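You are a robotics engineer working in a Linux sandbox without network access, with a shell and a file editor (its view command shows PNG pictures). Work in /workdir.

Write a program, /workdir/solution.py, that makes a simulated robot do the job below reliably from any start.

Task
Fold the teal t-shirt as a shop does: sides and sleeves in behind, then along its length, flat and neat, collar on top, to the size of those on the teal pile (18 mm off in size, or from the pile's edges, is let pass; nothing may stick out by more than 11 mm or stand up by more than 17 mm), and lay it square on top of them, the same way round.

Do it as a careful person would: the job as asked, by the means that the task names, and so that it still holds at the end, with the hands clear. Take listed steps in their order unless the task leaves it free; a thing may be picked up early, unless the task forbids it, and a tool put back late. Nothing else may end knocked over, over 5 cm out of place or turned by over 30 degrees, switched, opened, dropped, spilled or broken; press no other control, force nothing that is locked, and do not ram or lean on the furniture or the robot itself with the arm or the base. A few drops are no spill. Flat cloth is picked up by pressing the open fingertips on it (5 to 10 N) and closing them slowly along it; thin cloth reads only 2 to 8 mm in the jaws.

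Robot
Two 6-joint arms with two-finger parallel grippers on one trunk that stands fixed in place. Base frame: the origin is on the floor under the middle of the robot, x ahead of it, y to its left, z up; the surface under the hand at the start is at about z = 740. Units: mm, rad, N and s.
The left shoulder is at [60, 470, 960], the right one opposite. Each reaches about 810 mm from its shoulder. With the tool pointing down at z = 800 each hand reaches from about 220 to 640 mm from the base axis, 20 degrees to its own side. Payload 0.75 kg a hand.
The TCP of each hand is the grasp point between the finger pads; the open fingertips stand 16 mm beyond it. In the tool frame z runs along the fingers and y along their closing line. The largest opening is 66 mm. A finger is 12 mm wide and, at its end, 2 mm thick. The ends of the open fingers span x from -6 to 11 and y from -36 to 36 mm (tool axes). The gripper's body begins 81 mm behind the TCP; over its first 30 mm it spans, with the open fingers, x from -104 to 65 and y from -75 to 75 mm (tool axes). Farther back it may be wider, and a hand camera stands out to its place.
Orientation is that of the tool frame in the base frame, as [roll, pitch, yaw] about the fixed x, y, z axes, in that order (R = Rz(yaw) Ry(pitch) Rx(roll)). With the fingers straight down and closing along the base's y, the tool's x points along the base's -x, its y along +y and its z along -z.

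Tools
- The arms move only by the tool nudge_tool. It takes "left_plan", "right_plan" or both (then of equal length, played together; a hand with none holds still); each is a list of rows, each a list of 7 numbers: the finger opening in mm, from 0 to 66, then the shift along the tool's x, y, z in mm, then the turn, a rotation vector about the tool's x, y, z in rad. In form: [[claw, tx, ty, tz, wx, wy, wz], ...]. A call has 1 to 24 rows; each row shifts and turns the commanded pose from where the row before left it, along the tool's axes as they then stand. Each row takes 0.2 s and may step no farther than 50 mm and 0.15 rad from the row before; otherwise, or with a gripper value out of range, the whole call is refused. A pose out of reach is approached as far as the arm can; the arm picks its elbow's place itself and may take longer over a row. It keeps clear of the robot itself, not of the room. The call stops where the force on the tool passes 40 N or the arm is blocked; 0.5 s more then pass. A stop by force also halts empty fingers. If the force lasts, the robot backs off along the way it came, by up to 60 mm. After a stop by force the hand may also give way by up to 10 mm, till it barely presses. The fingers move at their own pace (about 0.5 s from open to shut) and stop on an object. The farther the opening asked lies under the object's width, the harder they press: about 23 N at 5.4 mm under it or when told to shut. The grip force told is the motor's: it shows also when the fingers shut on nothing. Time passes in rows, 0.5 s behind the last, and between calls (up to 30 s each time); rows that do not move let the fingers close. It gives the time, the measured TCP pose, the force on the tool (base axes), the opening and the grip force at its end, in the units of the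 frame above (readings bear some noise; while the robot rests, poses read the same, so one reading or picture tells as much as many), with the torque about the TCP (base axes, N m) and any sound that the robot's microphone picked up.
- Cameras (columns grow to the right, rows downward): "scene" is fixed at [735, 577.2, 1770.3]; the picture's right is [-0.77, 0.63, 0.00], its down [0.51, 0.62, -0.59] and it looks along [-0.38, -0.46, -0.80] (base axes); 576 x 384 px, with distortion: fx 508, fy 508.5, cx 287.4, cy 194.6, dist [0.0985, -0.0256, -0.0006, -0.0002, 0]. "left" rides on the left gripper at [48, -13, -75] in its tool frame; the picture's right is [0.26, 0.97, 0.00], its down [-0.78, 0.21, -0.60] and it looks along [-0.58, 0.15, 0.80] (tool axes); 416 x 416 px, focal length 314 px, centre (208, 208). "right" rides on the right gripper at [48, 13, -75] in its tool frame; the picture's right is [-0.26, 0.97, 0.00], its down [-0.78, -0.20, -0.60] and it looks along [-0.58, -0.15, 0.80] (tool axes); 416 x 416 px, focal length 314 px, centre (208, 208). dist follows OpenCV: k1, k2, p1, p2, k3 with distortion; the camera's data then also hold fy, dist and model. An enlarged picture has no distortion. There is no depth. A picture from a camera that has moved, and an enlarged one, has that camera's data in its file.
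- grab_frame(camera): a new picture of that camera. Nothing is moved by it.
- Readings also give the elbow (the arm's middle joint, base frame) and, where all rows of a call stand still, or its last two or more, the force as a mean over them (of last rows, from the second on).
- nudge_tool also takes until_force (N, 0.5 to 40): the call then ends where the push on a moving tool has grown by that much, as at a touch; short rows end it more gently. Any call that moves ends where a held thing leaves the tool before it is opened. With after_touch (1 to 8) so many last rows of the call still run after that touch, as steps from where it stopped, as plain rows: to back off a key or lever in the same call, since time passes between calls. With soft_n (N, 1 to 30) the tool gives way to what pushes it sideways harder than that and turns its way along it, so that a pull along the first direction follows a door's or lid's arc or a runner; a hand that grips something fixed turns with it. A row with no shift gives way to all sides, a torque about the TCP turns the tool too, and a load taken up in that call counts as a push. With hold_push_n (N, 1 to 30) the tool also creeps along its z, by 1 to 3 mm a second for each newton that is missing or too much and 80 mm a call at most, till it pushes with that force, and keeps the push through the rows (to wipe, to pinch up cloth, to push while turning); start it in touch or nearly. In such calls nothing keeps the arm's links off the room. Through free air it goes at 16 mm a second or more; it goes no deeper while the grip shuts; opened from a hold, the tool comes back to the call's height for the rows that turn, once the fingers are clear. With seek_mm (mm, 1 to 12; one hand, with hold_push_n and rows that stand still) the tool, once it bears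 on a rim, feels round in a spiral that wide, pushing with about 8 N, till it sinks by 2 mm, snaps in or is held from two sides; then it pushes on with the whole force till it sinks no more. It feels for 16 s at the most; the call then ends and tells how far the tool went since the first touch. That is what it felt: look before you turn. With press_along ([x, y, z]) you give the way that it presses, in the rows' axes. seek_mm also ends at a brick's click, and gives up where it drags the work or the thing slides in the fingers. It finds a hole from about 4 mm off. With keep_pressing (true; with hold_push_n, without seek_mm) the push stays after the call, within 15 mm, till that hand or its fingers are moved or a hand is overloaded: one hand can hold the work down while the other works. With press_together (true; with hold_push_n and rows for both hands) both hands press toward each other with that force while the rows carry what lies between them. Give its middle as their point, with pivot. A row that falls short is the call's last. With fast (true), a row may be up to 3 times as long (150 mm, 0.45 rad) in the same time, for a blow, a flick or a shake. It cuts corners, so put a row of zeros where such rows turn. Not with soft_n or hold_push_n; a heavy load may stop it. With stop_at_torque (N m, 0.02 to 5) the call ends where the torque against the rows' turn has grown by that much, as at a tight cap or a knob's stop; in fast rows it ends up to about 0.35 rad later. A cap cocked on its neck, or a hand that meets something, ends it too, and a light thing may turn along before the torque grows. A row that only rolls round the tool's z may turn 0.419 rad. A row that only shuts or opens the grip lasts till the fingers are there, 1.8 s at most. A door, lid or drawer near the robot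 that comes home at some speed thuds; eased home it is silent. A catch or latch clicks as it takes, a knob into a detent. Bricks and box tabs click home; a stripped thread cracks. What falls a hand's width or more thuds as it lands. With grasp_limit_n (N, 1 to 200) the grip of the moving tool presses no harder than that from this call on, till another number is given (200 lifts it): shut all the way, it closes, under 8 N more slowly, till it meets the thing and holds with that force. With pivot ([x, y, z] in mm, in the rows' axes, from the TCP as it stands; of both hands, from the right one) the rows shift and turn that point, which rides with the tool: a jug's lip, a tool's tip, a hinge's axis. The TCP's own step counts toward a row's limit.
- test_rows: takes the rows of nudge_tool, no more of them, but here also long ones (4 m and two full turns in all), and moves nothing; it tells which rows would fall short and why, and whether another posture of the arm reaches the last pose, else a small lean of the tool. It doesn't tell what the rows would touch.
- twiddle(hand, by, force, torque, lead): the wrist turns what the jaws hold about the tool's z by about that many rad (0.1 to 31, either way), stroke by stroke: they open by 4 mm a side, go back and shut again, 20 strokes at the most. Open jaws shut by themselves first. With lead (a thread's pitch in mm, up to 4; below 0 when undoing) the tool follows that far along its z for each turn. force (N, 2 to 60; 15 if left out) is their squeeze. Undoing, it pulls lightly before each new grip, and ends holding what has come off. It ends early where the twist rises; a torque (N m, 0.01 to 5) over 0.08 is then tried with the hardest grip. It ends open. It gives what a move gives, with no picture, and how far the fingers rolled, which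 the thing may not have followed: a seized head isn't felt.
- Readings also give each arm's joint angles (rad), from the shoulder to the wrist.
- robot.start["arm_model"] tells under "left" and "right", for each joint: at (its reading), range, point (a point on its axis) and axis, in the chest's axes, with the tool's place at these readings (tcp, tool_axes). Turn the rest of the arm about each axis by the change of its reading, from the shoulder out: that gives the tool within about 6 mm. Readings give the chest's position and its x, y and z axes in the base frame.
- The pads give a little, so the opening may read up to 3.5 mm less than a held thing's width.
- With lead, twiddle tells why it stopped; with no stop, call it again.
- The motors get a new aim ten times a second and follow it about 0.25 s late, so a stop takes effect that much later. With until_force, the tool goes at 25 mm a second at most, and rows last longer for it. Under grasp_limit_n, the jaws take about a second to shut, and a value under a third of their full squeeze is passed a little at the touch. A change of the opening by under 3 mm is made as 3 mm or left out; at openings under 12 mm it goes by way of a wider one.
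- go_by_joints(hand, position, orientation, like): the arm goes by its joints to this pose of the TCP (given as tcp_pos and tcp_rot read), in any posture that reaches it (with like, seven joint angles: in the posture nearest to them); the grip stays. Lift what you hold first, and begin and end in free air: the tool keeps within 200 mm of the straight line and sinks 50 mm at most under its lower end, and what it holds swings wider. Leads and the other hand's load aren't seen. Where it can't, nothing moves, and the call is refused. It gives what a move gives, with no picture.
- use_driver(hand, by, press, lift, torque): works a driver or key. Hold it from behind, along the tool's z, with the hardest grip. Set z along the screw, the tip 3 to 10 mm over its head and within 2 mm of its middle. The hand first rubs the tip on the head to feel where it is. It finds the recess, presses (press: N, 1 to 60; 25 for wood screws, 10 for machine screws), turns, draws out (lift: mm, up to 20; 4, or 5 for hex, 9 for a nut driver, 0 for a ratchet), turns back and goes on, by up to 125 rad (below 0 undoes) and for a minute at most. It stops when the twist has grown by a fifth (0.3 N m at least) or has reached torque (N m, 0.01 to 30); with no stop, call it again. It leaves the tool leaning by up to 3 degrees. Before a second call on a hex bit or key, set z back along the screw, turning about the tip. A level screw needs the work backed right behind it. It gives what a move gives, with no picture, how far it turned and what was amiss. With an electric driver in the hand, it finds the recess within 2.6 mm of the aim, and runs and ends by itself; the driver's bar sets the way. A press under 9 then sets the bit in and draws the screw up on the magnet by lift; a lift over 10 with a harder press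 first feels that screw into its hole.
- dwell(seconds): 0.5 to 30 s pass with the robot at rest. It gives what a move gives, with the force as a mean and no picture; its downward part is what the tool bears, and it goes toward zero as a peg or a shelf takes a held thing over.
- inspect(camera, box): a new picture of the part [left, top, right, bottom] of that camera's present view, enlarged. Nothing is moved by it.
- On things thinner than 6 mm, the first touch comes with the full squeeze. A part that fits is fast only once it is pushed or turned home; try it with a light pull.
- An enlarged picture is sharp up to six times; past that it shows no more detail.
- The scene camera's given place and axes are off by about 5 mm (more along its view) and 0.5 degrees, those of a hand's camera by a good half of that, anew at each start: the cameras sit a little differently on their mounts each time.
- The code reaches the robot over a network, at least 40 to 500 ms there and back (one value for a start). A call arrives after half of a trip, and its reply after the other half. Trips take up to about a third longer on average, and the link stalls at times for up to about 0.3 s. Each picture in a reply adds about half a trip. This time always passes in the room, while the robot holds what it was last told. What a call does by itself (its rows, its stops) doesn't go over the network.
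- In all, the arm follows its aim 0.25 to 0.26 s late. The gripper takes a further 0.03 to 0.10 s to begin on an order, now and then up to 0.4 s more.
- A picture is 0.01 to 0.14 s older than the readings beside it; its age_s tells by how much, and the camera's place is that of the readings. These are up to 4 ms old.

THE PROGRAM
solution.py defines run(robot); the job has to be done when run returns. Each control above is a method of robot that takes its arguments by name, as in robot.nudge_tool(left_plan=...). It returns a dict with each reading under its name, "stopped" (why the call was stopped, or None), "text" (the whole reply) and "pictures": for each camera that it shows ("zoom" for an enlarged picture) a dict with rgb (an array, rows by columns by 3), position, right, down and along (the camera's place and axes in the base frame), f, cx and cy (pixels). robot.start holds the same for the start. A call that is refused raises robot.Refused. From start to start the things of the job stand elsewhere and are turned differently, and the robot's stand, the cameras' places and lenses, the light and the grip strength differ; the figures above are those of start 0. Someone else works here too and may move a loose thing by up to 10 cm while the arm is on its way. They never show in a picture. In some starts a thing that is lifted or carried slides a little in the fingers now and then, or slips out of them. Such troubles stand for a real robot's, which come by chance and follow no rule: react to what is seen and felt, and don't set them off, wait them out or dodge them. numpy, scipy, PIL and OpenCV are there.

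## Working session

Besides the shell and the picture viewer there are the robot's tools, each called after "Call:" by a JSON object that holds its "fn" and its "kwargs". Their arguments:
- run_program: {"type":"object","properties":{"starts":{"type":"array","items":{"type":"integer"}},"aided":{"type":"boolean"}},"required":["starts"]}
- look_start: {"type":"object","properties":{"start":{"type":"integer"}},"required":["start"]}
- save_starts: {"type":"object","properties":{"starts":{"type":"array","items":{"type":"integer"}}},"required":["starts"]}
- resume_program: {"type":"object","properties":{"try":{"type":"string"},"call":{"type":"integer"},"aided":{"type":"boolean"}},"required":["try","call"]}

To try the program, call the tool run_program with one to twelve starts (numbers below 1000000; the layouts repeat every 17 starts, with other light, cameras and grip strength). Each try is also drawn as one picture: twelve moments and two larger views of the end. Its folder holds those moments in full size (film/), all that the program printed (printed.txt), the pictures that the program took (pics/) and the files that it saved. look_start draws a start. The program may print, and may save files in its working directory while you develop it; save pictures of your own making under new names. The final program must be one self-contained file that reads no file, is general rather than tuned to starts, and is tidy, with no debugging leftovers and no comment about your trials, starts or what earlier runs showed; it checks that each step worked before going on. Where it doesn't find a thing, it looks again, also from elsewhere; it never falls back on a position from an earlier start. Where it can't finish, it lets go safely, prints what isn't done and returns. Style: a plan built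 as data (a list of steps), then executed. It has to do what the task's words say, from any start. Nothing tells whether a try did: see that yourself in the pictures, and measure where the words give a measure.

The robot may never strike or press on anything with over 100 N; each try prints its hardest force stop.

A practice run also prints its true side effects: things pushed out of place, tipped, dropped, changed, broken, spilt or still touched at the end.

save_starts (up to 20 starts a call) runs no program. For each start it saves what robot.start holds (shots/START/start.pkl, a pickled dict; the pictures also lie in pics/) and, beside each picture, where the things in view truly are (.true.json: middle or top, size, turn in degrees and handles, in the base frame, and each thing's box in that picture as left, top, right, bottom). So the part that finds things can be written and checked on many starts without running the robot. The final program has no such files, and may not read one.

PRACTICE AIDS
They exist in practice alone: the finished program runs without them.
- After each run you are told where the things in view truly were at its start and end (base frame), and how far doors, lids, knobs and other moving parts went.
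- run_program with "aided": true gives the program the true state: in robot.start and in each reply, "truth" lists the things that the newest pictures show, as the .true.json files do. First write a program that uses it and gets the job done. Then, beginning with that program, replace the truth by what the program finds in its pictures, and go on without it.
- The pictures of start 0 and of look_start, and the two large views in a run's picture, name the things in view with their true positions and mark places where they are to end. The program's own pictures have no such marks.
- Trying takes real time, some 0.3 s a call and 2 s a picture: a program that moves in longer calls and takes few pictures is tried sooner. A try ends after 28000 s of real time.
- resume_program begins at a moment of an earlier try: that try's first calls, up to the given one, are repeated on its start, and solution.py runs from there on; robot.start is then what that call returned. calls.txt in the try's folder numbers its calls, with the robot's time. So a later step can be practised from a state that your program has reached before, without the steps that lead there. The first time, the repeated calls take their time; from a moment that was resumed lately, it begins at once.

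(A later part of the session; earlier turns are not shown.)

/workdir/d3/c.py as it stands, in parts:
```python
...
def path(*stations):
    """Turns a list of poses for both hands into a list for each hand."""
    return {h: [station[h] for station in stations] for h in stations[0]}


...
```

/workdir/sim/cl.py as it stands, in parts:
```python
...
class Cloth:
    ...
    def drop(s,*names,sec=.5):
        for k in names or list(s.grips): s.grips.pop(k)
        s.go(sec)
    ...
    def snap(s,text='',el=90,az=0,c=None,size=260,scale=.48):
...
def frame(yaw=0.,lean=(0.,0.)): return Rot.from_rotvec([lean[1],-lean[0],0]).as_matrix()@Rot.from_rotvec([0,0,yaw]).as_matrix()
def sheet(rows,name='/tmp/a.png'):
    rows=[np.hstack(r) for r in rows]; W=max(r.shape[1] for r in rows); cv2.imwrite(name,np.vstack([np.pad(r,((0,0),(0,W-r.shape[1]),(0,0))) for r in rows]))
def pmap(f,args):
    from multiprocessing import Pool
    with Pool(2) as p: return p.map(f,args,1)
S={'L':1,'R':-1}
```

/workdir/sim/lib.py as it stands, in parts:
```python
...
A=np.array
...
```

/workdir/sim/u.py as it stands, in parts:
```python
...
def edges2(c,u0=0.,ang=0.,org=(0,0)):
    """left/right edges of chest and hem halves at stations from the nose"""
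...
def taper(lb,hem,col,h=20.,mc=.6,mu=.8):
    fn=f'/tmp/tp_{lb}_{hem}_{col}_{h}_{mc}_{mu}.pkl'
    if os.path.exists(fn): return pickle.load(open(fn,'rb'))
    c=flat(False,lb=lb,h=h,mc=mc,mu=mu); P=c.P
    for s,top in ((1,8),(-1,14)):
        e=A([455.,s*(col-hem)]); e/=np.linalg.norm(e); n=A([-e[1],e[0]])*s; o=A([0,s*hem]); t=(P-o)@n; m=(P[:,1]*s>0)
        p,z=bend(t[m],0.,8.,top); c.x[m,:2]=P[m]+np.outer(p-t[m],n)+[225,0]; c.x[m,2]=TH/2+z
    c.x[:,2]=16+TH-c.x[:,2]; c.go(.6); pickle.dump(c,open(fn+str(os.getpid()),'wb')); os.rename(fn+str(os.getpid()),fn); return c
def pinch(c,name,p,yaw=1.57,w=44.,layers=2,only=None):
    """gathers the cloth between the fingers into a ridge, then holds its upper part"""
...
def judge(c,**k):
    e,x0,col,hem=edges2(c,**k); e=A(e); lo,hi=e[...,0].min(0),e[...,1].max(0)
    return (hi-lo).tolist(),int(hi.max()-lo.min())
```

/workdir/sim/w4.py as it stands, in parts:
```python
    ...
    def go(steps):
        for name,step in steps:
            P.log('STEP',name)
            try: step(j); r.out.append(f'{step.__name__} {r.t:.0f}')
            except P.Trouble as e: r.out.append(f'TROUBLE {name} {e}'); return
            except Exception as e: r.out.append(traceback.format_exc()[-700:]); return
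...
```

```bash
cd /workdir/sim; cat cl.py lib.py u.py u5.py u8.py
```

```text
"""surrogate cloth: mm, s, unit mass per vertex; table z=0; material coords (s from hem, y)"""
import os; os.environ['OMP_NUM_THREADS']=os.environ['OPENBLAS_NUM_THREADS']='1'
import numpy as np,cv2,scipy.sparse as sp
from scipy.spatial import Delaunay,cKDTree
from scipy.spatial.transform import Rotation as Rot
cv2.setNumThreads(1)
HALF=[(0,0),(0,175),(283,175),(280,226),(358,272),(412,215),(440,150),(479,55),(467,30),(465,0)]
POLY=np.array(HALF+[(s,-y) for s,y in HALF[-2:0:-1]],float); G=9810.; DT=1e-3; TH=3.5
def mesh(h):
    P=[a+(b-a)*k/n for a,b in zip(POLY,np.roll(POLY,-1,0)) for n in [max(1,round(np.linalg.norm(b-a)/h))] for k in range(n)]
    nb=len(P); c=POLY.astype('f4')
    for j in range(-20,21):
        for i in range(40):
            p=((i+.5*(j%2))*h,j*h*.866)
            if cv2.pointPolygonTest(c,p,True)>.5*h: P.append(p)
    P=np.array(P)
    for it in range(6):
        T=Delaunay(P).simplices; T=T[[cv2.pointPolygonTest(c,tuple(P[t].mean(0)),True)>1 for t in T]]
        E=np.unique(np.sort(np.vstack([T[:,[0,1]],T[:,[1,2]],T[:,[2,0]]]),1),axis=0)
        if it<5:
            A=sp.coo_matrix((np.ones(len(E)),E.T),(len(P),)*2); A=(A+A.T).tocsr(); P[nb:]=((A@P)/np.array(A.sum(1)))[nb:]
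    return P,T,E
def dot(a,b): return a[0]*b[0]+a[1]*b[1]+a[2]*b[2]
def cross(a,b): return np.array([a[1]*b[2]-a[2]*b[1],a[2]*b[0]-a[0]*b[2],a[0]*b[1]-a[1]*b[0]])
class Cloth:
    def __init__(s,h=20.,lb=12.,mu=.8,mc=.6,damp=3.,seed=0):
        P,T,E=mesh(h); s.P,s.T,s.E=P,T,E; n=s.n=len(P); s.h,s.mu,s.mc,s.damp=h,mu,mc,damp
        s.rest=np.linalg.norm(P[E[:,0]]-P[E[:,1]],axis=1); m=len(E)
        s.D=sp.csr_matrix((np.tile([1.,-1.],m),E.ravel(),np.arange(m+1)*2),(m,n)); s.DT=s.D.T.tocsr()
        opp={}
        for t in T:
            for k in range(3): opp.setdefault(tuple(sorted((t[k],t[(k+1)%3]))),[]).append(t[(k+2)%3])
        I,V=[],[]; cr=lambda a,b:abs(a[0]*b[1]-a[1]*b[0]); cot=lambda a,b:a@b/cr(a,b)
        for (a,b),o in opp.items():
            if len(o)==2:
                c,d=o; e=P[b]-P[a]; c1,c2,c3,c4=cot(e,P[c]-P[a]),cot(e,P[d]-P[a]),cot(-e,P[c]-P[b]),cot(-e,P[d]-P[b])
                I+=[a,b,c,d]; V+=list(np.array([c3+c4,c1+c2,-c1-c3,-c2-c4])/np.sqrt((cr(e,P[c]-P[a])+cr(e,P[d]-P[a]))/2))
        K=sp.csr_matrix((V,I,np.arange(len(I)//4+1)*4),(len(I)//4,n)); s.Q=(K.T@K).tocsr()*(G*lb**3/(h*h*.866))*1.2
        s.far=np.linalg.norm(P[:,None]-P[T].mean(1)[None],axis=2)>1.25*h
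        s.x=np.column_stack([P,np.full(n,TH/2)])+np.random.default_rng(seed).normal(0,.05,(n,3)); s.v=np.zeros((n,3)); s.t=0
        s.key=np.zeros(0,int); s.side=np.zeros(0); s.slip=np.zeros((3,0)); s.box=None; s.grips={}; s.pull=0; s.frames=[]
    def contacts(s):
        x,T=s.x,s.T; X=x.T; pr=cKDTree(x).sparse_distance_matrix(cKDTree(x[T].mean(1)),s.h*.62+5,output_type='ndarray'); i,t=pr['i'],pr['j']
        k=s.far[i,t]; i,t=i[k],t[k]; A=X[:,T[:,0]]; e1=X[:,T[:,1]]-A; e2=X[:,T[:,2]]-A; N=cross(e1,e2); a2=dot(N,N); g1=cross(e2,N)/a2; g2=cross(N,e1)/a2; N/=np.sqrt(a2)
        r=X[:,i]-A[:,t]; b1,b2,d=dot(r,g1[:,t]),dot(r,g2[:,t]),dot(r,N[:,t]); B=np.array([1-b1-b2,b1,b2]); lo=B.min(0)
        k=(lo>-.2)&(np.abs(d)<TH+5); key=i[k]*len(T)+t[k]; o=np.argsort(key); k=np.flatnonzero(k)[o]; key=key[o]; i,t,B,d,lo=i[k],t[k],B[:,k],d[k],lo[k]
        side=np.sign(d); slip=np.zeros((3,len(i)))
        if len(s.key):
            j=np.minimum(np.searchsorted(s.key,key),len(s.key)-1); old=s.key[j]==key; keep=old&(np.abs(d)<2.5)&(lo>0); side[keep]=s.side[j[keep]]; slip[:,old]=s.slip[:,j[old]]
        s.key,s.side,s.slip=key,side,slip; s.N=N[:,t]*side; s.w=np.clip(1+lo*5,0,1)
        s.C=sp.csr_matrix((np.vstack([np.ones(len(i)),-B]).T.ravel(),np.column_stack([i,T[t]]).ravel(),np.arange(len(i)+1)*4),(len(i),s.n)); s.CT=s.C.T
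    def step(s,held,at):
        x,v=s.x,s.v; y=x+v*.0004; d=s.D@y; l=np.sqrt(np.einsum('ij,ij->i',d,d)); e=l-s.rest
        f=s.DT@(d*(np.where(e>0,-2.2e5*e,-5e4*e)/l)[:,None])-s.Q@(x+v*.01); f[:,2]-=G
        if len(s.key):
            r=(s.C@x).T; u=(s.C@v).T; un=dot(u,s.N); pen=TH-dot(r,s.N); fn=np.maximum(np.minimum(pen,2.5)*4e4-un*40,0)*(pen>0)*s.w
            u=u-un*s.N; s.slip+=u*DT; ft=s.slip*3e4+u*30; k=np.minimum(1,s.mc*fn/(np.sqrt(dot(ft,ft))+1e-6)); s.slip*=k
            f+=s.CT@np.ascontiguousarray((s.N*fn-ft*k).T)
        v=v*(1-s.damp*DT)+f*DT; y=x+v*DT
        pen=np.maximum(TH/2-y[:,2],0); mv=v[:,:2]*DT; y[:,2]+=pen; y[:,:2]-=mv*np.minimum(1,s.mu*pen/(np.hypot(mv[:,0],mv[:,1])+1e-9))[:,None]
        if s.box is not None:
            c,hf,rr=s.box[:3]; Rb=frame(s.box[3] if len(s.box)>3 else 0.); q=(y-c)@Rb; o=np.sign(q)*np.maximum(np.abs(q)-(hf-rr),0); dd=np.linalg.norm(o,axis=1)+1e-9; k=np.flatnonzero(dd<rr+TH/2)
            N=(o[k]/dd[k,None])@Rb.T; pen=(rr+TH/2-dd[k])[:,None]; mv=(y-x)[k]; mv-=N*(mv*N).sum(1)[:,None]; cor=N*pen-mv*np.minimum(1,s.mu*pen/(np.linalg.norm(mv,axis=1)[:,None]+1e-9)); y[k]+=cor; s.pull=-cor.sum(0)/DT**2/G/s.n
        if len(held): y[held]=at
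        s.v=(y-x)/DT; s.x=y; s.t+=1
    def grab(s,name,p,R,w=34.,layers=1,only=None):
        """p fingertip point, R hand frame (column 1 = closing line)"""
        cl=R[:,1]*[1,1,0]; cl/=np.linalg.norm(cl); rd=np.cross(cl,[0,0,1.]); q=s.x-[*p[:2],0]; a,b=q@cl,q@rd
        ok=np.ones(s.n,bool) if only is None else only; cand=list(np.flatnonzero((np.hypot(a,b)<s.h*.9)&ok)); idx=[]
        for _ in range(layers):
            if not cand: break
            k=max(cand,key=lambda k:s.x[k,2]); same=np.linalg.norm(s.P-s.P[k],axis=1)<s.h*1.9; cand=[c for c in cand if not same[c]]
            dd=np.where(same&ok,np.hypot(a/(w/2),b/11),9); idx+=[j for j in np.argsort(dd)[:4 if w>40 else 3]]
        idx=np.array(idx); z=s.x[idx,2]; base=max(z.min()-8,TH/2); to=np.array([*p[:2],0])+np.outer(np.clip(a[idx],-3,3),cl)+np.outer(b[idx],rd); to[:,2]=base+np.maximum(w/2-np.abs(a[idx]),0)*.8+(z-z.min())*.3
        p=np.array([*p[:2],base]); s.grips[name]=dict(idx=idx,loc=(s.x[idx]-p)@R,to=(to-p)@R,p=p,R=R)
    def place(s,name,uv,p,R):
        idx=np.argsort(np.linalg.norm(s.P-uv,axis=1))[:3]; c=s.x[idx].mean(0); s.grips[name]=dict(idx=idx,loc=(s.x[idx]-c)@R,p=c,R=R)
    def go(s,sec,**to):
        """to[name]=(p,R) or p"""
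        n=max(1,int(sec/DT/10)); gs=list(s.grips.items()); held=np.concatenate([g['idx'] for _,g in gs]) if gs else []
        ends={k:(g['p'],g['R'],g['loc'],*((to[k] if isinstance(to[k],tuple) else (to[k],g['R'])) if k in to else (g['p'],g['R'])),g.pop('to',g['loc'])) for k,g in gs}
        def where(f):
            out=[]
            for k,g in gs:
                p0,R0,l0,p1,R1,l1=ends[k]; g['p']=p0+(np.array(p1,float)-p0)*f; g['R']=Rot.from_rotvec(Rot.from_matrix(R1@R0.T).as_rotvec()*f).as_matrix()@R0; g['loc']=l0+(l1-l0)*f
                out.append(g['p']+g['loc']@g['R'].T)
            return np.vstack(out) if out else np.zeros((0,3))
        a=where(0)
        for i in range(n):
            b=where((i+1)/n); s.contacts()
            for j in range(10): s.step(held,a+(b-a)*(j+1)/10)
            a=b
    def path(s,ways,speed=190.):
        for to in ways:
            d=max(np.linalg.norm(np.array(q[0] if isinstance(q,tuple) else q)-s.grips[k]['p']) for k,q in to.items())
            r=max([Rot.from_matrix(q[1]@s.grips[k]['R'].T).magnitude() for k,q in to.items() if isinstance(q,tuple)]+[0])
            s.go(max(d/speed,r/(speed/100),.1),**to)
    def drop(s,*names,sec=.5):
        for k in names or list(s.grips): s.grips.pop(k)
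        s.go(sec)
    def pt(s,uv): return s.x[np.argmin(np.linalg.norm(s.P-uv,axis=1))].round()
    def snap(s,text='',el=90,az=0,c=None,size=260,scale=.48):
        x=s.x-(np.array([*((s.x[:,:2].min(0)+s.x[:,:2].max(0))/2),0]) if c is None else c); e,a=np.radians([el,az])
        eye=np.array([-np.cos(e)*np.cos(a),-np.cos(e)*np.sin(a),np.sin(e)]); rt=np.array([np.sin(a),-np.cos(a),0]); up=np.cross(eye,rt)
        if el<80: x=x-[0,0,s.x[:,2].max()/2]
        uv=np.column_stack([x@rt,-x@up])*scale*2+size; im=np.full((size*2,size*2,3),(50,75,110),'u1'); T=s.T; N=np.cross(x[T[:,1]]-x[T[:,0]],x[T[:,2]]-x[T[:,0]]); N/=np.linalg.norm(N,axis=1)[:,None]
        li=eye*.8+rt*.4+up*.45; sl=np.abs(s.P[T].mean(1)[:,1]); dep=x@eye; zb=np.full(im.shape[:2],-1e9)
        for k,t in enumerate(T):
            p=uv[t]; lo=np.clip(p.min(0).astype(int),0,size*2); hi=np.clip(p.max(0).astype(int)+1,0,size*2); M=np.vstack([p.T,np.ones(3)])
            if abs(np.linalg.det(M))<1e-3: continue
            Y,X=np.mgrid[lo[1]:hi[1],lo[0]:hi[0]]; b=np.stack([X,Y,X*0+1],-1)@np.linalg.inv(M).T; z=b@dep[t]; ok=(b.min(-1)>-.01)&(z>zb[Y,X]); zb[Y[ok],X[ok]]=z[ok]
            col=np.array([130,190,70] if N[k]@eye>0 else [200,150,90])+(np.array([0,0,90]) if sl[k]>175 else 0); im[Y[ok],X[ok]]=np.clip(col*(.35+.75*abs(N[k]@li)),0,255)
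        im[(np.abs(cv2.Laplacian(np.maximum(zb,-999),-1))>2.5)]//=2
        for g in s.grips.values(): q=g['p']-(s.x[0]-x[0]); cv2.circle(im,(int(q@rt*scale*2+size),int(-q@up*scale*2+size)),6,(0,0,255),-1)
        im=cv2.resize(im,(size,size),interpolation=cv2.INTER_AREA); lo,hi=s.x.min(0),s.x.max(0)
        cv2.putText(im,text,(2,11),0,.4,(0,255,255)); cv2.putText(im,f'x{lo[0]:.0f}..{hi[0]:.0f} y{lo[1]:.0f}..{hi[1]:.0f} z{hi[2]:.0f}',(2,size-4),0,.38,(255,255,255)); s.frames.append(im)
def frame(yaw=0.,lean=(0.,0.)): return Rot.from_rotvec([lean[1],-lean[0],0]).as_matrix()@Rot.from_rotvec([0,0,yaw]).as_matrix()
def sheet(rows,name='/tmp/a.png'):
    rows=[np.hstack(r) for r in rows]; W=max(r.shape[1] for r in rows); cv2.imwrite(name,np.vstack([np.pad(r,((0,0),(0,W-r.shape[1]),(0,0))) for r in rows]))
def pmap(f,args):
    from multiprocessing import Pool
    with Pool(2) as p: return p.map(f,args,1)
S={'L':1,'R':-1}
from cl import *
A=np.array
def bend(t,at,r,top):
    """t along the sheet; returns (position, height) of a fold with its nose at 'at'"""
    e=t-(at-r); a=np.clip(e/r,0,np.pi); rest=np.maximum(e-np.pi*r,0)
    return np.where(e<0,t,at-r+r*np.sin(a)-rest),np.where(e<0,0,r*(1-np.cos(a))+(top-2*r)*np.clip(rest/30,0,1))
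def flat(down=True,**k):
    c=Cloth(**k)
    if down: c.x[:,0]=684-c.P[:,0]
    else: c.x[:,0]+=225
    return c
def strip(down=True,half=104,**k):
    c=flat(down,**k); y=c.P[:,1]; r=8.
    for s,top in ((1,8),(-1,14)):
        m=y*s>0; p,z=bend(y[m]*s,half,r,top); c.x[m,1]=p*s; c.x[m,2]=TH/2+z
    if not down: c.x[:,2]=16+TH-c.x[:,2]
    c.go(.6); return c
def stats(c,name=''):
    x=c.x; lo,hi=x.min(0),x.max(0); a,b=np.percentile(x[:,:2],[4,96],axis=0)
    return f'{name} L{hi[0]-lo[0]:.0f} W{hi[1]-lo[1]:.0f} z{hi[2]:.0f}'
def flip(c,below=62,y=82,w=36,layers=1,high=70,roll=np.pi,lean=.85,chest=243,speed=170,snap=False,x0=205,low=22,gone=.45,l2=1.):
    xs=x0+below; R=lambda s,f:frame(s*(-1.57+roll*min(f/gone,1)),(-.2+.65*f,-s*(lean+(l2-lean)*f)))
    for h,s in S.items(): c.grab(h,[xs,s*y],R(s,0),w,layers,np.abs(c.P[:,1])<92 if below<36 else None)
    c.go(.3); D=2*(chest-below)-28; ways=[]
    for f,z in ((.03,.45),(.12,.8),(.25,.97),(.45,1),(.65,.95),(.85,.65),(1,0)):
        ways.append({h:(A([xs+D*f,s*y,low+(high-low)*z]),R(s,f)) for h,s in S.items()})
    c.path(ways[:4],speed)
    if snap: c.snap('mid',30,130,scale=.6)
    c.path(ways[4:],speed); c.go(.2); c.drop()
def over(c,src,dst,high,w=32,roll=np.pi,lean=.75,low=14,speed=190,layers=1,gone=.6,prof=((.05,.45),(.2,.85),(.45,1),(.7,.85),(.9,.45),(1,0)),close=0.,order=None):
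    """src,dst: {hand:(x,y)}; flips about x by rolling the tool, which points along +x"""
    R=lambda s,f:frame(close-s*roll*(min(f/gone,1)-.5)+(s*np.pi/2 if roll else 0)*0,(lean,0))
    R=lambda s,f:frame(close-s*roll*min(f/gone,1),(lean,0))
    for h in src: c.grab(h,src[h],R(S[h],0),w,layers)
    c.go(.3)
    for hs in order or [list(src)]:
        c.path([{h:(A([*(A(src[h])+(A(dst[h])-A(src[h]))*f),low+(high-low)*z]),R(S[h],f)) for h in hs} for f,z in prof],speed); c.go(.2); c.drop(*hs,sec=.4)
def edges(c):
    x=c.x; out=[]
    for s in (1,-1): out.append([round(float((x[np.abs(x[:,0]-X)<14,1]*s).max())) for X in (665,570,470,370,265)])
    return out
def nose(c,y,w=44,layers=1,inside=8,yaw=1.57):
    x0=c.x[:,0].min(); s_=np.median(c.P[c.x[:,0]<x0+4,0])
    for h,s in S.items():
        idx=[]
        for yy in (y,2*104-12-y)[:layers]: idx+=list(np.argsort(np.hypot((c.P[:,0]-s_-inside)/1.5,c.P[:,1]-s*yy))[:3])
        idx=A(idx); p=A([x0+12,s*y,10.]); R=frame(yaw); to=c.x[idx]-p; to[:,0]=np.clip(to[:,0],-3,3); to[:,1]=np.clip(to[:,1],-12,12); to[:,2]=np.maximum(22-np.abs(c.P[idx,0]-s_-inside),0)*.8+np.repeat([3,0][:layers],3)
        c.grips[h]=dict(idx=idx,loc=(c.x[idx]-p)@R,to=to@R,p=p,R=R)
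    c.go(.3); return x0
def report(c):
    x=c.x; hem=x[c.P[:,0]<1]; col=x[c.P[:,0]>470]; return f'n{x[:,0].min():.0f} h{hem[:,0].mean():.0f} c{col[:,0].mean():.0f}'
from lib import *
import time,pickle,copy
def edges2(c,u0=0.,ang=0.,org=(0,0)):
    """left/right edges of chest and hem halves at stations from the nose"""
    R=frame(ang)[:2,:2]; x=(c.x[:,:2]-org)@R; E=c.E; pts=np.vstack([x[E[:,0]]*(1-f)+x[E[:,1]]*f for f in (0,.33,.66)]); S_=np.concatenate([c.P[E[:,0],0]*(1-f)+c.P[E[:,1],0]*f for f in (0,.33,.66)])
    x0=x[:,0].min(); out=[]
    for sel in (S_>237,S_<237):
        row=[]
        for d in (30,110,190):
            p=pts[sel&(np.abs(pts[:,0]-x0-d)<14),1]; row.append((int(p.min()),int(p.max())) if len(p) else (0,0))
        out.append(row)
    return out,x0,x[c.P[:,0]>470,0].mean(),x[c.P[:,0]<1,0].max()
def line(c,**k):
    e,x0,col,hem=edges2(c,**k); f=lambda r:' '.join(f'{b-a}({(a+b)//2:+d})' for a,b in r)
    return f'chest {f(e[0])} | hem {f(e[1])} | nose {x0:.0f} col {col-x0:.0f} hem {hem-x0:.0f} z{c.x[:,2].max():.0f}'
def base(lb,half,seed=0,**k):
    fn=f'/tmp/strip_{lb}_{half}_{seed}_{k}.pkl'
    if os.path.exists(fn): return pickle.load(open(fn,'rb'))
    c=strip(False,half,lb=lb,seed=seed,**k); pickle.dump(c,open(fn,'wb')); return c
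def taper(lb,hem,col,h=20.,mc=.6,mu=.8):
    fn=f'/tmp/tp_{lb}_{hem}_{col}_{h}_{mc}_{mu}.pkl'
    if os.path.exists(fn): return pickle.load(open(fn,'rb'))
    c=flat(False,lb=lb,h=h,mc=mc,mu=mu); P=c.P
    for s,top in ((1,8),(-1,14)):
        e=A([455.,s*(col-hem)]); e/=np.linalg.norm(e); n=A([-e[1],e[0]])*s; o=A([0,s*hem]); t=(P-o)@n; m=(P[:,1]*s>0)
        p,z=bend(t[m],0.,8.,top); c.x[m,:2]=P[m]+np.outer(p-t[m],n)+[225,0]; c.x[m,2]=TH/2+z
    c.x[:,2]=16+TH-c.x[:,2]; c.go(.6); pickle.dump(c,open(fn+str(os.getpid()),'wb')); os.rename(fn+str(os.getpid()),fn); return c
def pinch(c,name,p,yaw=1.57,w=44.,layers=2,only=None):
    """gathers the cloth between the fingers into a ridge, then holds its upper part"""
    R=frame(yaw); cl,rd=R[:,1],R[:,0]; q=c.x-[*p[:2],0]; a,b=q@cl,q@rd; ok=np.ones(c.n,bool) if only is None else only
    cand=list(np.flatnonzero((np.hypot(a,b)<c.h*.9)&ok)); idx=[]
    for _ in range(layers):
        if not cand: break
        k=max(cand,key=lambda k:c.x[k,2]); same=np.linalg.norm(c.P-c.P[k],axis=1)<c.h*1.9; cand=[j for j in cand if not same[j]]
        dd=np.where(same&ok,np.hypot(a/(w/2),b/13),9); idx+=list(np.argsort(dd)[:4])
    idx=A(idx); z=c.x[idx,2]; base=max(z.min()-8,TH/2); to=A([*p[:2],0])+np.outer(np.clip(a[idx],-3,3),cl)+np.outer(b[idx],rd); to[:,2]=base+(w/2-np.abs(a[idx]))*.9+(z-z.min())*.3
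    to[:,2]+=max(0,TH/2-to[:,2].min()); p=A([*p[:2],base]); c.grips[name]=dict(idx=idx,loc=(c.x[idx]-p)@R,to=(to-p)@R,p=p,R=R)
def judge(c,**k):
    e,x0,col,hem=edges2(c,**k); e=A(e); lo,hi=e[...,0].min(0),e[...,1].max(0)
    return (hi-lo).tolist(),int(hi.max()-lo.min())
from u import *
def two(k,snap=False):
    lb,h,seed=k['m']; r=np.random.default_rng(seed); T=k.get('T',175); y=102-k.get('inset',26); sd=k.get('sd',2.)
    c=taper(lb,k.get('hem',97),k.get('col',104),h); X=225+T; P={n:A([X,s*y])+r.normal(0,sd,2) for n,s in S.items()}
    for n in S: pinch(c,n,P[n],layers=k.get('l1',2))
    c.go(.3); Q=lambda x,z,l=0:{n:(A([P[n][0]+x,P[n][1],z]),frame(1.57,(l,0))) for n in S}
    H=T+k.get('dH',0); p=H-k.get('dp',25); D1=k.get('D1',0)
    c.path([Q(p*.17,H*.3),Q(p*.45,H*.68),Q(p*.8,H*.95),Q(p,H)],160); c.go(.4)
    if snap: c.snap(str(k)[:40],10,90,scale=.55)
    c.path([Q(p*a-D1*(1-a),H*b,.3) for a,b in ((.93,.8),(.66,.48),(.36,.25),(.1,.11),(0,.08))],150); c.go(.2); c.drop()
    nose=c.x[:,0].min(); col=c.x[c.P[:,0]>470,0].mean(); o=f'nose {nose:.0f} hem {c.x[c.P[:,0]<1,0].mean()-nose:.0f} col {col-nose:.0f} z{c.x[:,2].max():.0f}'
    if snap: c.snap(o,scale=.6)
    X=col-k.get('chest',243); P={n:A([X,s*y])+r.normal(0,sd,2) for n,s in S.items()}; offs=k.get('offs',(0,0))
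    for n,f in zip(S,offs): pinch(c,n,P[n],1.57+f,layers=k.get('l2',2),only=c.P[:,0]>T+5)
    c.go(.3); al=k.get('turn',0.); u=A([np.cos(al),np.sin(al)]); v=A([-u[1],u[0]]); edge=A([nose-8-107*abs(np.sin(al)),-k.get('side',0)]); mid=edge-122*u
    c.box=(A([*mid,0]),A([122,107,41]),10,al); M=(P['L']+P['R'])/2; rot=lambda a:frame(a)[:2,:2]
    def G(m,a,z,l=0): return {n:(A([*(m+rot(a)@(P[n]-M)),z]),frame(1.57+a+f*k.get('keep',1),rot(a)@A([l,0]))) for n,f in zip(S,offs)}
    H=k.get('H',110); ov=k.get('over',.5)*al*60
    c.path([G(M+[-5,0],0,50),G(M+[-25,0],al*.2,H*.85),G((M+edge)/2+[-20,0]+v*ov*.0-v*ov,al*.7,H,.2),G(edge-20*u-v*ov,al*1.1,H,.3),G(edge-90*u-v*ov*.5,al*1.05,H,.3)],150)
    if snap: c.snap('',25,120,scale=.6)
    c.path([G(edge-160*u,al,41+(H-41)*.75,.3),G(edge-205*u,al,41+32,.3),G(edge-234*u,al,41+16,.3)],150); c.go(.2); c.drop()
    if snap: c.snap(scale=.75,az=np.degrees(al),c=A([*mid,0]))
    return o+' | '+line(c,ang=al,org=mid),c.frames
def job(k): return two(k,True)
if __name__=='__main__':
    K=[dict(m=m,**k) for k in (dict(),dict(turn=.45,side=35),dict(l2=1,T=160)) for m in ((15,20.,1),(19,17.,3),(22,20.,2),(21,17.,5))]
    F=pmap(job,K)
    for k,f in zip(K,F): print(k,f[0])
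    sheet([sum([f[1] for f in F[k:k+2]],[]) for k in (0,4,8)])
from u import *
import sys
def job(k):
    (hem,col,y,hang,top),lb,h,seed=k; r=np.random.default_rng(seed)
    c=taper(lb,hem,col,h); X=225+234; e=r.normal(0,2.5,(2,2)); P={n:A([X,s*y])+e[i] for i,(n,s) in enumerate(S.items())}
    for n in S: pinch(c,n,P[n],1.57,46.)
    c.go(.3); Q=lambda x,z,f=0,l=0:{n:(A([P[n][0]-X+x,P[n][1],z]),frame(1.57,(l,-S[n]*max(.7-f,0)))) for n in S}
    c.path([Q(X+24,60,9),Q(X+84,170,9),Q(X+120,260,9),Q(X+120,top+9,0)]); c.go(1.5); E=X+120-hang
    c.path([Q(E+dx*hang/236,z,f,.3*dx/210) for dx,z,f in ((210,203*top/252,.1),(151,138*top/252,.2),(85,74,.3),(38,38,.3),(0,18,.3))],150); c.go(.3); c.drop()
    e=A(edges2(c)[0]); out=max((e[0,:,0]-e[1,:,0]).max(),(e[1,:,1]-e[0,:,1]).max())
    return 'U%d n%d c%d h%d o%d z%d'%(judge(c)[1],judge(c)[0][0],np.ptp(e[0,2]),np.ptp(e[1,2]),out,c.x[:,2].max())
if __name__=='__main__':
    M=[(13,20.,1),(16,20.,2),(14,17.,3),(17,17.,4)]
    for v in eval(sys.argv[1]):
        print(v,' | '.join(pmap(job,[(v,*m) for m in M])),flush=True)
```

```bash
cd /workdir/sim; time python3 u8.py "[(96,92,58,236,252),(96,92,46,236,252),(96,92,36,236,252),(90,86,52,236,252),(96,82,58,236,252)]"
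```

```text
(96, 92, 58, 236, 252) U228 n195 c228 h161 o-4 z30 | U228 n196 c228 h151 o-5 z35 | U230 n196 c230 h157 o-6 z30 | U248 n202 c248 h185 o-5 z25
(96, 92, 46, 236, 252) U206 n203 c180 h168 o6 z37 | U214 n195 c212 h143 o-2 z35 | U200 n194 c195 h134 o-1 z40 | U216 n201 c205 h162 o-4 z32
(96, 92, 36, 236, 252) U198 n185 c189 h93 o4 z41 | U191 n189 c180 h92 o0 z45 | U210 n197 c210 h166 o-4 z25 | U199 n195 c195 h124 o-5 z29
(90, 86, 52, 236, 252) U191 n178 c174 h183 o17 z40 | U185 n174 c184 h167 o3 z38 | U186 n172 c179 h166 o0 z33 | U191 n177 c177 h170 o14 z25
(96, 82, 58, 236, 252) U175 n171 c163 h161 o4 z39 | U187 n178 c177 h154 o7 z39 | U185 n174 c168 h171 o17 z34 | U194 n176 c187 h176 o7 z33
real	0m49.004s
user	1m30.847s
sys	0m0.488s
```

```bash
cd /workdir/sim; cat twin.py w4.py; cat > u9.py <<'E'
from u import *
import sys
def job(k):
    (hem,col,y,lay,slack),lb,h,seed=k; r=np.random.default_rng(seed); hang,top=236,252
    c=taper(lb,hem,col,h); X=225+231; e=r.normal(0,2.5,(2,2)); P={n:A([X,s*y])+e[i] for i,(n,s) in enumerate(S.items())}
    for n in S: pinch(c,n,P[n],1.57,46.,layers=lay)
    c.go(.3); Q=lambda x,z,f=0,l=0:{n:(A([P[n][0]-X+x,P[n][1]-S[n]*slack/2*(z>100),z]),frame(1.57,(l,-S[n]*max(.7-f,0)))) for n in S}
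    c.path([Q(X,60,.3),Q(X,170,.2),Q(X,260,.1),Q(X+120,top+9,0)]); c.go(1.5); E=X+120-hang
    c.path([Q(E+dx*hang/236,z,f,.3*dx/210) for dx,z,f in ((210,203*top/252,.1),(151,138*top/252,.2),(85,74,.3),(38,38,.3),(0,18,.3))],150); c.go(.3); c.drop()
    e=A(edges2(c)[0]); out=max((e[0,:,0]-e[1,:,0]).max(),(e[1,:,1]-e[0,:,1]).max()); c.snap(str(k[0]),scale=.75,size=200)
    return 'U%d n%d c%d h%d o%d z%d'%(judge(c)[1],judge(c)[0][0],np.ptp(e[0,2]),np.ptp(e[1,2]),out,c.x[:,2].max()),c.frames
if __name__=='__main__':
    M=[(13,20.,1),(16,20.,2),(14,17.,3),(17,17.,4),(19,20.,5),(15,18.,6)]; rows=[]
    for v in eval(sys.argv[1]):
        R=pmap(job,[(v,*m) for m in M]); print(v,' | '.join(r[0] for r in R),flush=True); rows.append([r[1][0] for r in R])
    sheet(rows)
E
time python3 u9.py "[(h,c,y,l,8) for h,c in ((96,92),(94,89)) for l in (2,1) for y in (58,50,42)]"
```

```text
"""mock robot with the surrogate cloth, rendered cameras and clearance checks"""
import sys,os; sys.path[:0]=['/workdir','/workdir/sim']
from cl import *
import solution as P, pickle
np.set_printoptions(suppress=True,precision=2,linewidth=200)
Z=np.array([0,0,740.]); FL=np.diag([-1.,1,-1])
def parts(h,gap):
    s=-1 if h=='left' else 1; g=gap/2
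    d=dict(tips=[(x,y*(g+3),16) for x in(-6,11) for y in(-1,1)],fing=[(x*k,y*(g+3+19*k),16-76*k) for x in(-15,15) for y in(-1,1) for k in (.25,.5,1)],rail=[(x,y*max(55,g+42),z) for x in(-20,20) for y in(-1,0,1) for z in(-81,-111)],
      brk=[(x,y*35,z) for x in (-104,-60) for y in(-1,0,1) for z in(-81,-111)],cam=[(x,13*s+y*22,z) for x,z in((65,-70),(75,-100),(40,-65)) for y in(-1,1)],wrist=[(x*35,y*35,z) for x in(-1,1) for y in(-1,1) for z in(-150,-200)])
    return np.vstack(list(d.values())).astype(float),sum([[k]*len(v) for k,v in d.items()],[])
class Twin:
    class Refused(Exception): pass
    def __init__(s,cloth,pile,seed=0):
        s.start=pickle.load(open('/workdir/shots/0/start.pkl','rb')); s.c=cloth; s.pile=np.array(pile,float); s.t=0; s.seen=set(); s.j={}; s.out=[]; s.rng=np.random.default_rng(seed)
        s.p={h:(np.array(s.start[h+'_tcp_pos'],float),Rot.from_euler('xyz',s.start[h+'_tcp_rot']).as_matrix()) for h in P.HANDS}; s.g={'left':66,'right':66}; s.floor={h:0 for h in P.HANDS}
    def say(s,key,*a):
        key=(key,int(s.t/6))
        if key not in s.seen: s.seen.add(key); s.out.append(' '.join(map(str,('  t',round(s.t),*key[0],*a))))
    def real(s,h):
        p,R=s.p[h]; low=(p+16*R[:,2])[2]-740; return p+[0,0,max(0,2-low)],R
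    def reading(s):
        r={'time_s':round(s.t,1),'stopped':None,'text':'','pictures':{}}
        for h in s.p:
            p,R=s.real(h); r[h+'_tcp_pos']=list(p); r[h+'_tcp_rot']=list(Rot.from_matrix(R).as_euler('xyz')); r[h+'_ft_force']=[0,0,0]; r[h+'_finger_gap']=max((2.7 if len(s.c.grips[h]['idx'])<5 else 6.5) if h in s.c.grips else 0,s.g[h])
        return r
    def tip(s,h): p,R=s.real(h); return p+16*R[:,2]-Z,R@FL
    def check(s):
        pts={}
        for h in s.p:
            p,R=s.real(h); q=P.pose_of(h,p,R); j=P.joints(h,q); L,names=parts(h,s.g[h]); X=pts[h]=p+L@R.T
            if j is None or j[2]<0.3 or j[1]>1.2217 or abs(j[5])>3.05 or j[4]>2.19 or abs(j[3])>3.05: s.say(('UNREACH',h),q.round(2),None if j is None else j.round(2))
            elif h in s.j and np.abs(j-s.j[h]).max()>0.5: s.say(('JUMP',h),q.round(2),s.j[h].round(2),j.round(2))
            if j is not None: s.j[h]=j
            d=np.hypot(np.maximum(X[:,0]-170,0),np.maximum(X[:,2]-830,0))
            if d.min()<12: s.say(('BEAM',h,names[d.argmin()]),round(d.min()),q.round(2))
            k=16+X[16:,2].argmin()
            if X[k,2]<750: s.say(('TABLE',h,names[k]),round(X[k,2]),q.round(2))
            loc=P.spin(X[:,:2]-s.pile[:2],-s.pile[2]); ins=(np.abs(loc)<[125,110]).all(1)&(X[:,2]<785)
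            if ins.any() and not s.pushing: s.say(('PILE',h,names[np.flatnonzero(ins)[0]]),q.round(2))
        D=np.linalg.norm(pts['left'][:,None]-pts['right'],axis=2)
        if D.min()<35: i,k=np.unravel_index(D.argmin(),D.shape); s.say(('HANDS',names[i],names[k]),round(D.min()))
    pushing=False
    def nudge_tool(s,left_plan=None,right_plan=None,**kw):
        plans={h:p for h,p in (('left',left_plan),('right',right_plan)) if p is not None}; n=len(next(iter(plans.values()))); c=s.c; w0=dict(s.g); assert 1<=n<=24
        for k in range(n):
            for h,pl in plans.items():
                r=pl[k]; assert len(pl)==n and np.linalg.norm(r[1:4])<=50 and np.linalg.norm(r[4:])<=0.15 and 0<=r[0]<=66,r
                p,R=s.p[h]; s.p[h]=(p+R@r[1:4],R@Rot.from_rotvec(r[4:]).as_matrix()); s.g[h]=r[0]
                if r[0]>14 and h in c.grips: c.drop(h,sec=.3)
            s.t+=.2; s.check()
            if c.grips and 'hold_push_n' not in kw: c.go(.2,**{h:s.tip(h) for h in c.grips})
        if 'hold_push_n' in kw and all(pl[-1][0]==0 for pl in plans.values()):
            s.t+=5
            for h in plans:
                p,R=s.tip(h); e=s.rng.normal(0,s.noise,2)
                try: c.grab(h,p[:2]+e,R,w0[h],1 if w0[h]<46 else 2); c.grips[h]['p']=np.array([*p[:2],c.grips[h]['p'][2]])
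                except Exception as e: s.say(('EMPTY',h),p)
            c.go(.3)
        elif c.grips or s.had: c.go(.4)
        s.had=bool(c.grips); s.t+=.7; return s.reading()
    had=False; noise=0.
    def render(s,eye,C,f,size):
        im=np.full((size[1],size[0],3),(150,105,70),'u1'); x=s.c.x+Z; T=s.c.T
        def px(X): d=(X-eye)@C; return np.round((d[:,:2]/np.maximum(d[:,2:],5)*f+np.array(size)/2-.5)*16).astype('i4')
        B=s.pile[:2]+P.spin(np.array([[1,1],[1,-1],[-1,-1],[-1,1]])*[119.,105],s.pile[2]); V=np.array([[*b,z] for z in (750,776) for b in B])
        if (((V-eye)@C)[:,2]>50).all(): cv2.fillConvexPoly(im,cv2.convexHull(px(V)),(70,135,110),cv2.LINE_AA,4)
        N=np.cross(x[T[:,1]]-x[T[:,0]],x[T[:,2]]-x[T[:,0]]); N/=np.linalg.norm(N,axis=1)[:,None]; U=px(x); M=x[T].mean(1); near=((M-eye)*N).sum(1)
        for k in np.argsort(M[:,2]):
            cv2.fillConvexPoly(im,U[T[k]],tuple(float(v) for v in (np.array([80,150,120.]) if near[k]<0 else np.array([85,140,118.]))*(.5+.55*abs(N[k]@[.3,.3,.9]))),cv2.LINE_8,4)
            if np.linalg.norm(s.c.P[T[k]].mean(0)-[310,0])<42 and near[k]<0: cv2.fillConvexPoly(im,U[T[k]],(240,230,170),cv2.LINE_8,4)
        return im
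    def truth(s): return [dict(name='teal t-shirt',centre=[0,0,0],own_corners=[list(s.c.pt(p)+Z) for p in ((0,175),(0,-175),(358,-272),(358,272))],neck=list(s.c.pt((465,0))+Z),top_z=round(s.c.x[:,2].max()+740))]
    def inspect(s,camera,box):
        s.c.snap('',35,215,size=300,scale=.55); return {'pictures':{'zoom':{'rgb':s.c.frames[-1][...,::-1]}},'truth':s.truth()}
    def grab_frame(s,camera):
        if camera=='scene': return {'truth':s.truth(),'pictures':{'scene':{'rgb':np.zeros((384,576,3),'u1')}}}
        p,R=s.real(camera); c,A=P.CAMERA[camera]; u,_,v=np.linalg.svd(A); C=R@u@v; s.t+=.3
        return {'pictures':{camera:dict(rgb=s.render(p+R@c,C,314.5,(416,416)),position=p+R@c,right=C[:,0],down=C[:,1],along=C[:,2],f=314.5,cx=208,cy=208)}}
HOME={2:(415,-638,-.42),0:(518,-534,-.14),1:(455,-520,.55),3:(415,-638,-.42),4:(391,-682,.52),5:(423,-674,-.23),6:(375,-698,.3),7:(401,-412,-.25),9:(509,-528,-.1),11:(449,-387,-.42),13:(455,-571,-.35),15:(532,-600,.5),16:(495,-508,.54)}
from twin import *
import traceback
def job(n):
    L=P.ORDER[n]; d=f'/workdir/runs/tw_start{L}'; os.system(f'rm -rf {d}; mkdir -p {d}'); os.chdir(d)
    P.V.update(P.variant(n)); P.COUNT.clear()
    c=Cloth(lb=13); c.x[:,0]+=290; r=Twin(c,HOME.get(L,HOME[0])); r.start['truth']=[]; j=P.Job(r); j.pile=r.pile.copy(); P.log('layout',L,P.V); j.rims=np.zeros(P.MAP_SHAPE,bool)
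    j.rims[:,(P.MAP[0,:,1]>322)&(P.MAP[0,:,1]<354)]=n%2==0
    def pushed(arms,push):
        r.pushing=True; c.box=None; old=r.pile.copy(); PUSH(arms,push); r.pile=push.places[-1,0]+r.rng.normal(0,1,3)*[5,5,.03]; r.pushing=False
        if j.on_pile: c.x[:,:2]=r.pile[:2]+P.spin(c.x[:,:2]-old[:2],r.pile[2]-old[2])
        if r.pile[1]>-320: c.box=(np.array([*r.pile[:2],0]),np.array([122,107,41.]),12,r.pile[2])
    P.push_pile=pushed
    j.overview(name='m4')
    def go(steps):
        for name,step in steps:
            P.log('STEP',name)
            try: step(j); r.out.append(f'{step.__name__} {r.t:.0f}')
            except P.Trouble as e: r.out.append(f'TROUBLE {name} {e}'); return
            except Exception as e: r.out.append(traceback.format_exc()[-700:]); return
    go(P.PLAN[4:]); go(P.START_OVER+P.PLAN[:4])
    if n in (1,4): go(P.PLAN[4:5]); go(P.START_OVER+P.PLAN[:2])
    print(n,L,'\n'.join(r.out),flush=True)
PUSH=P.push_pile
pmap(job,[int(v) for v in sys.argv[1].split(',')])
(96, 92, 58, 2, 8) U230 n203 c214 h215 o24 z38 | U233 n202 c227 h195 o15 z36 | U205 n200 c205 h193 o0 z26 | U236 n200 c236 h186 o-1 z29 | U225 n200 c225 h160 o-2 z31 | U217 n183 c217 h124 o2 z40
(96, 92, 50, 2, 8) U208 n201 c203 h176 o6 z27 | U206 n200 c200 h166 o10 z36 | U214 n196 c209 h189 o-1 z26 | U206 n195 c206 h164 o-1 z27 | U205 n200 c205 h145 o-1 z38 | U222 n182 c222 h139 o1 z39
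(96, 92, 42, 2, 8) U192 n178 c171 h109 o3 z45 | U201 n196 c186 h162 o8 z30 | U200 n194 c181 h173 o13 z27 | U206 n199 c206 h157 o-4 z23 | U221 n196 c221 h136 o-5 z45 | U204 n180 c204 h96 o0 z35
(96, 92, 58, 1, 8) U286 n151 c285 h242 o30 z49 | U282 n163 c275 h255 o41 z48 | U325 n164 c278 h270 o61 z32 | U304 n196 c304 h252 o31 z30 | U314 n162 c314 h254 o4 z41 | U307 n181 c307 h244 o15 z38
(96, 92, 50, 1, 8) U270 n159 c252 h150 o16 z48 | U304 n165 c256 h296 o51 z45 | U270 n156 c260 h266 o27 z36 | U316 n202 c251 h255 o53 z37 | U298 n167 c292 h218 o46 z41 | U296 n160 c296 h219 o22 z36
(96, 92, 42, 1, 8) U293 n155 c293 h106 o-8 z43 | U280 n139 c280 h168 o33 z49 | U257 n146 c257 h213 o10 z37 | U274 n147 c259 h251 o50 z33 | U304 n158 c243 h304 o54 z42 | U243 n144 c217 h203 o41 z43
(94, 89, 58, 2, 8) U215 n186 c215 h175 o-1 z30 | U207 n186 c186 h188 o20 z32 | U208 n187 c195 h185 o13 z33 | U204 n183 c201 h174 o4 z26 | U212 n185 c212 h170 o-2 z38 | U251 n192 c251 h152 o2 z27
(94, 89, 50, 2, 8) U214 n193 c211 h128 o-9 z36 | U203 n186 c192 h176 o0 z33 | U194 n181 c189 h165 o2 z28 | U220 n188 c220 h159 o-4 z24 | U200 n178 c200 h163 o0 z54 | U227 n185 c223 h157 o1 z31
(94, 89, 42, 2, 8) U180 n179 c174 h149 o5 z41 | U196 n188 c185 h168 o6 z36 | U197 n182 c191 h157 o10 z32 | U197 n183 c186 h151 o11 z37 | U211 n176 c211 h152 o0 z42 | U202 n189 c196 h146 o4 z29
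(94, 89, 58, 1, 8) U319 n259 c234 h275 o57 z40 | U306 n196 c281 h286 o47 z47 | U288 n164 c252 h248 o36 z33 | U322 n188 c255 h300 o78 z40 | U295 n173 c265 h259 o58 z44 | U286 n164 c286 h253 o27 z37
(94, 89, 50, 1, 8) U247 n142 c202 h178 o39 z50 | U307 n154 c269 h256 o51 z43 | U266 n149 c243 h252 o30 z41 | U290 n169 c227 h269 o57 z39 | U288 n160 c288 h205 o35 z48 | U271 n184 c251 h245 o30 z36
(94, 89, 42, 1, 8) U288 n140 c288 h171 o5 z44 | U296 n171 c270 h227 o58 z42 | U247 n144 c195 h238 o65 z41 | U262 n156 c253 h202 o34 z30 | U292 n146 c248 h292 o49 z45 | U274 n138 c232 h274 o27 z42
real	2m38.779s
user	4m50.132s
sys	0m0.768s
```

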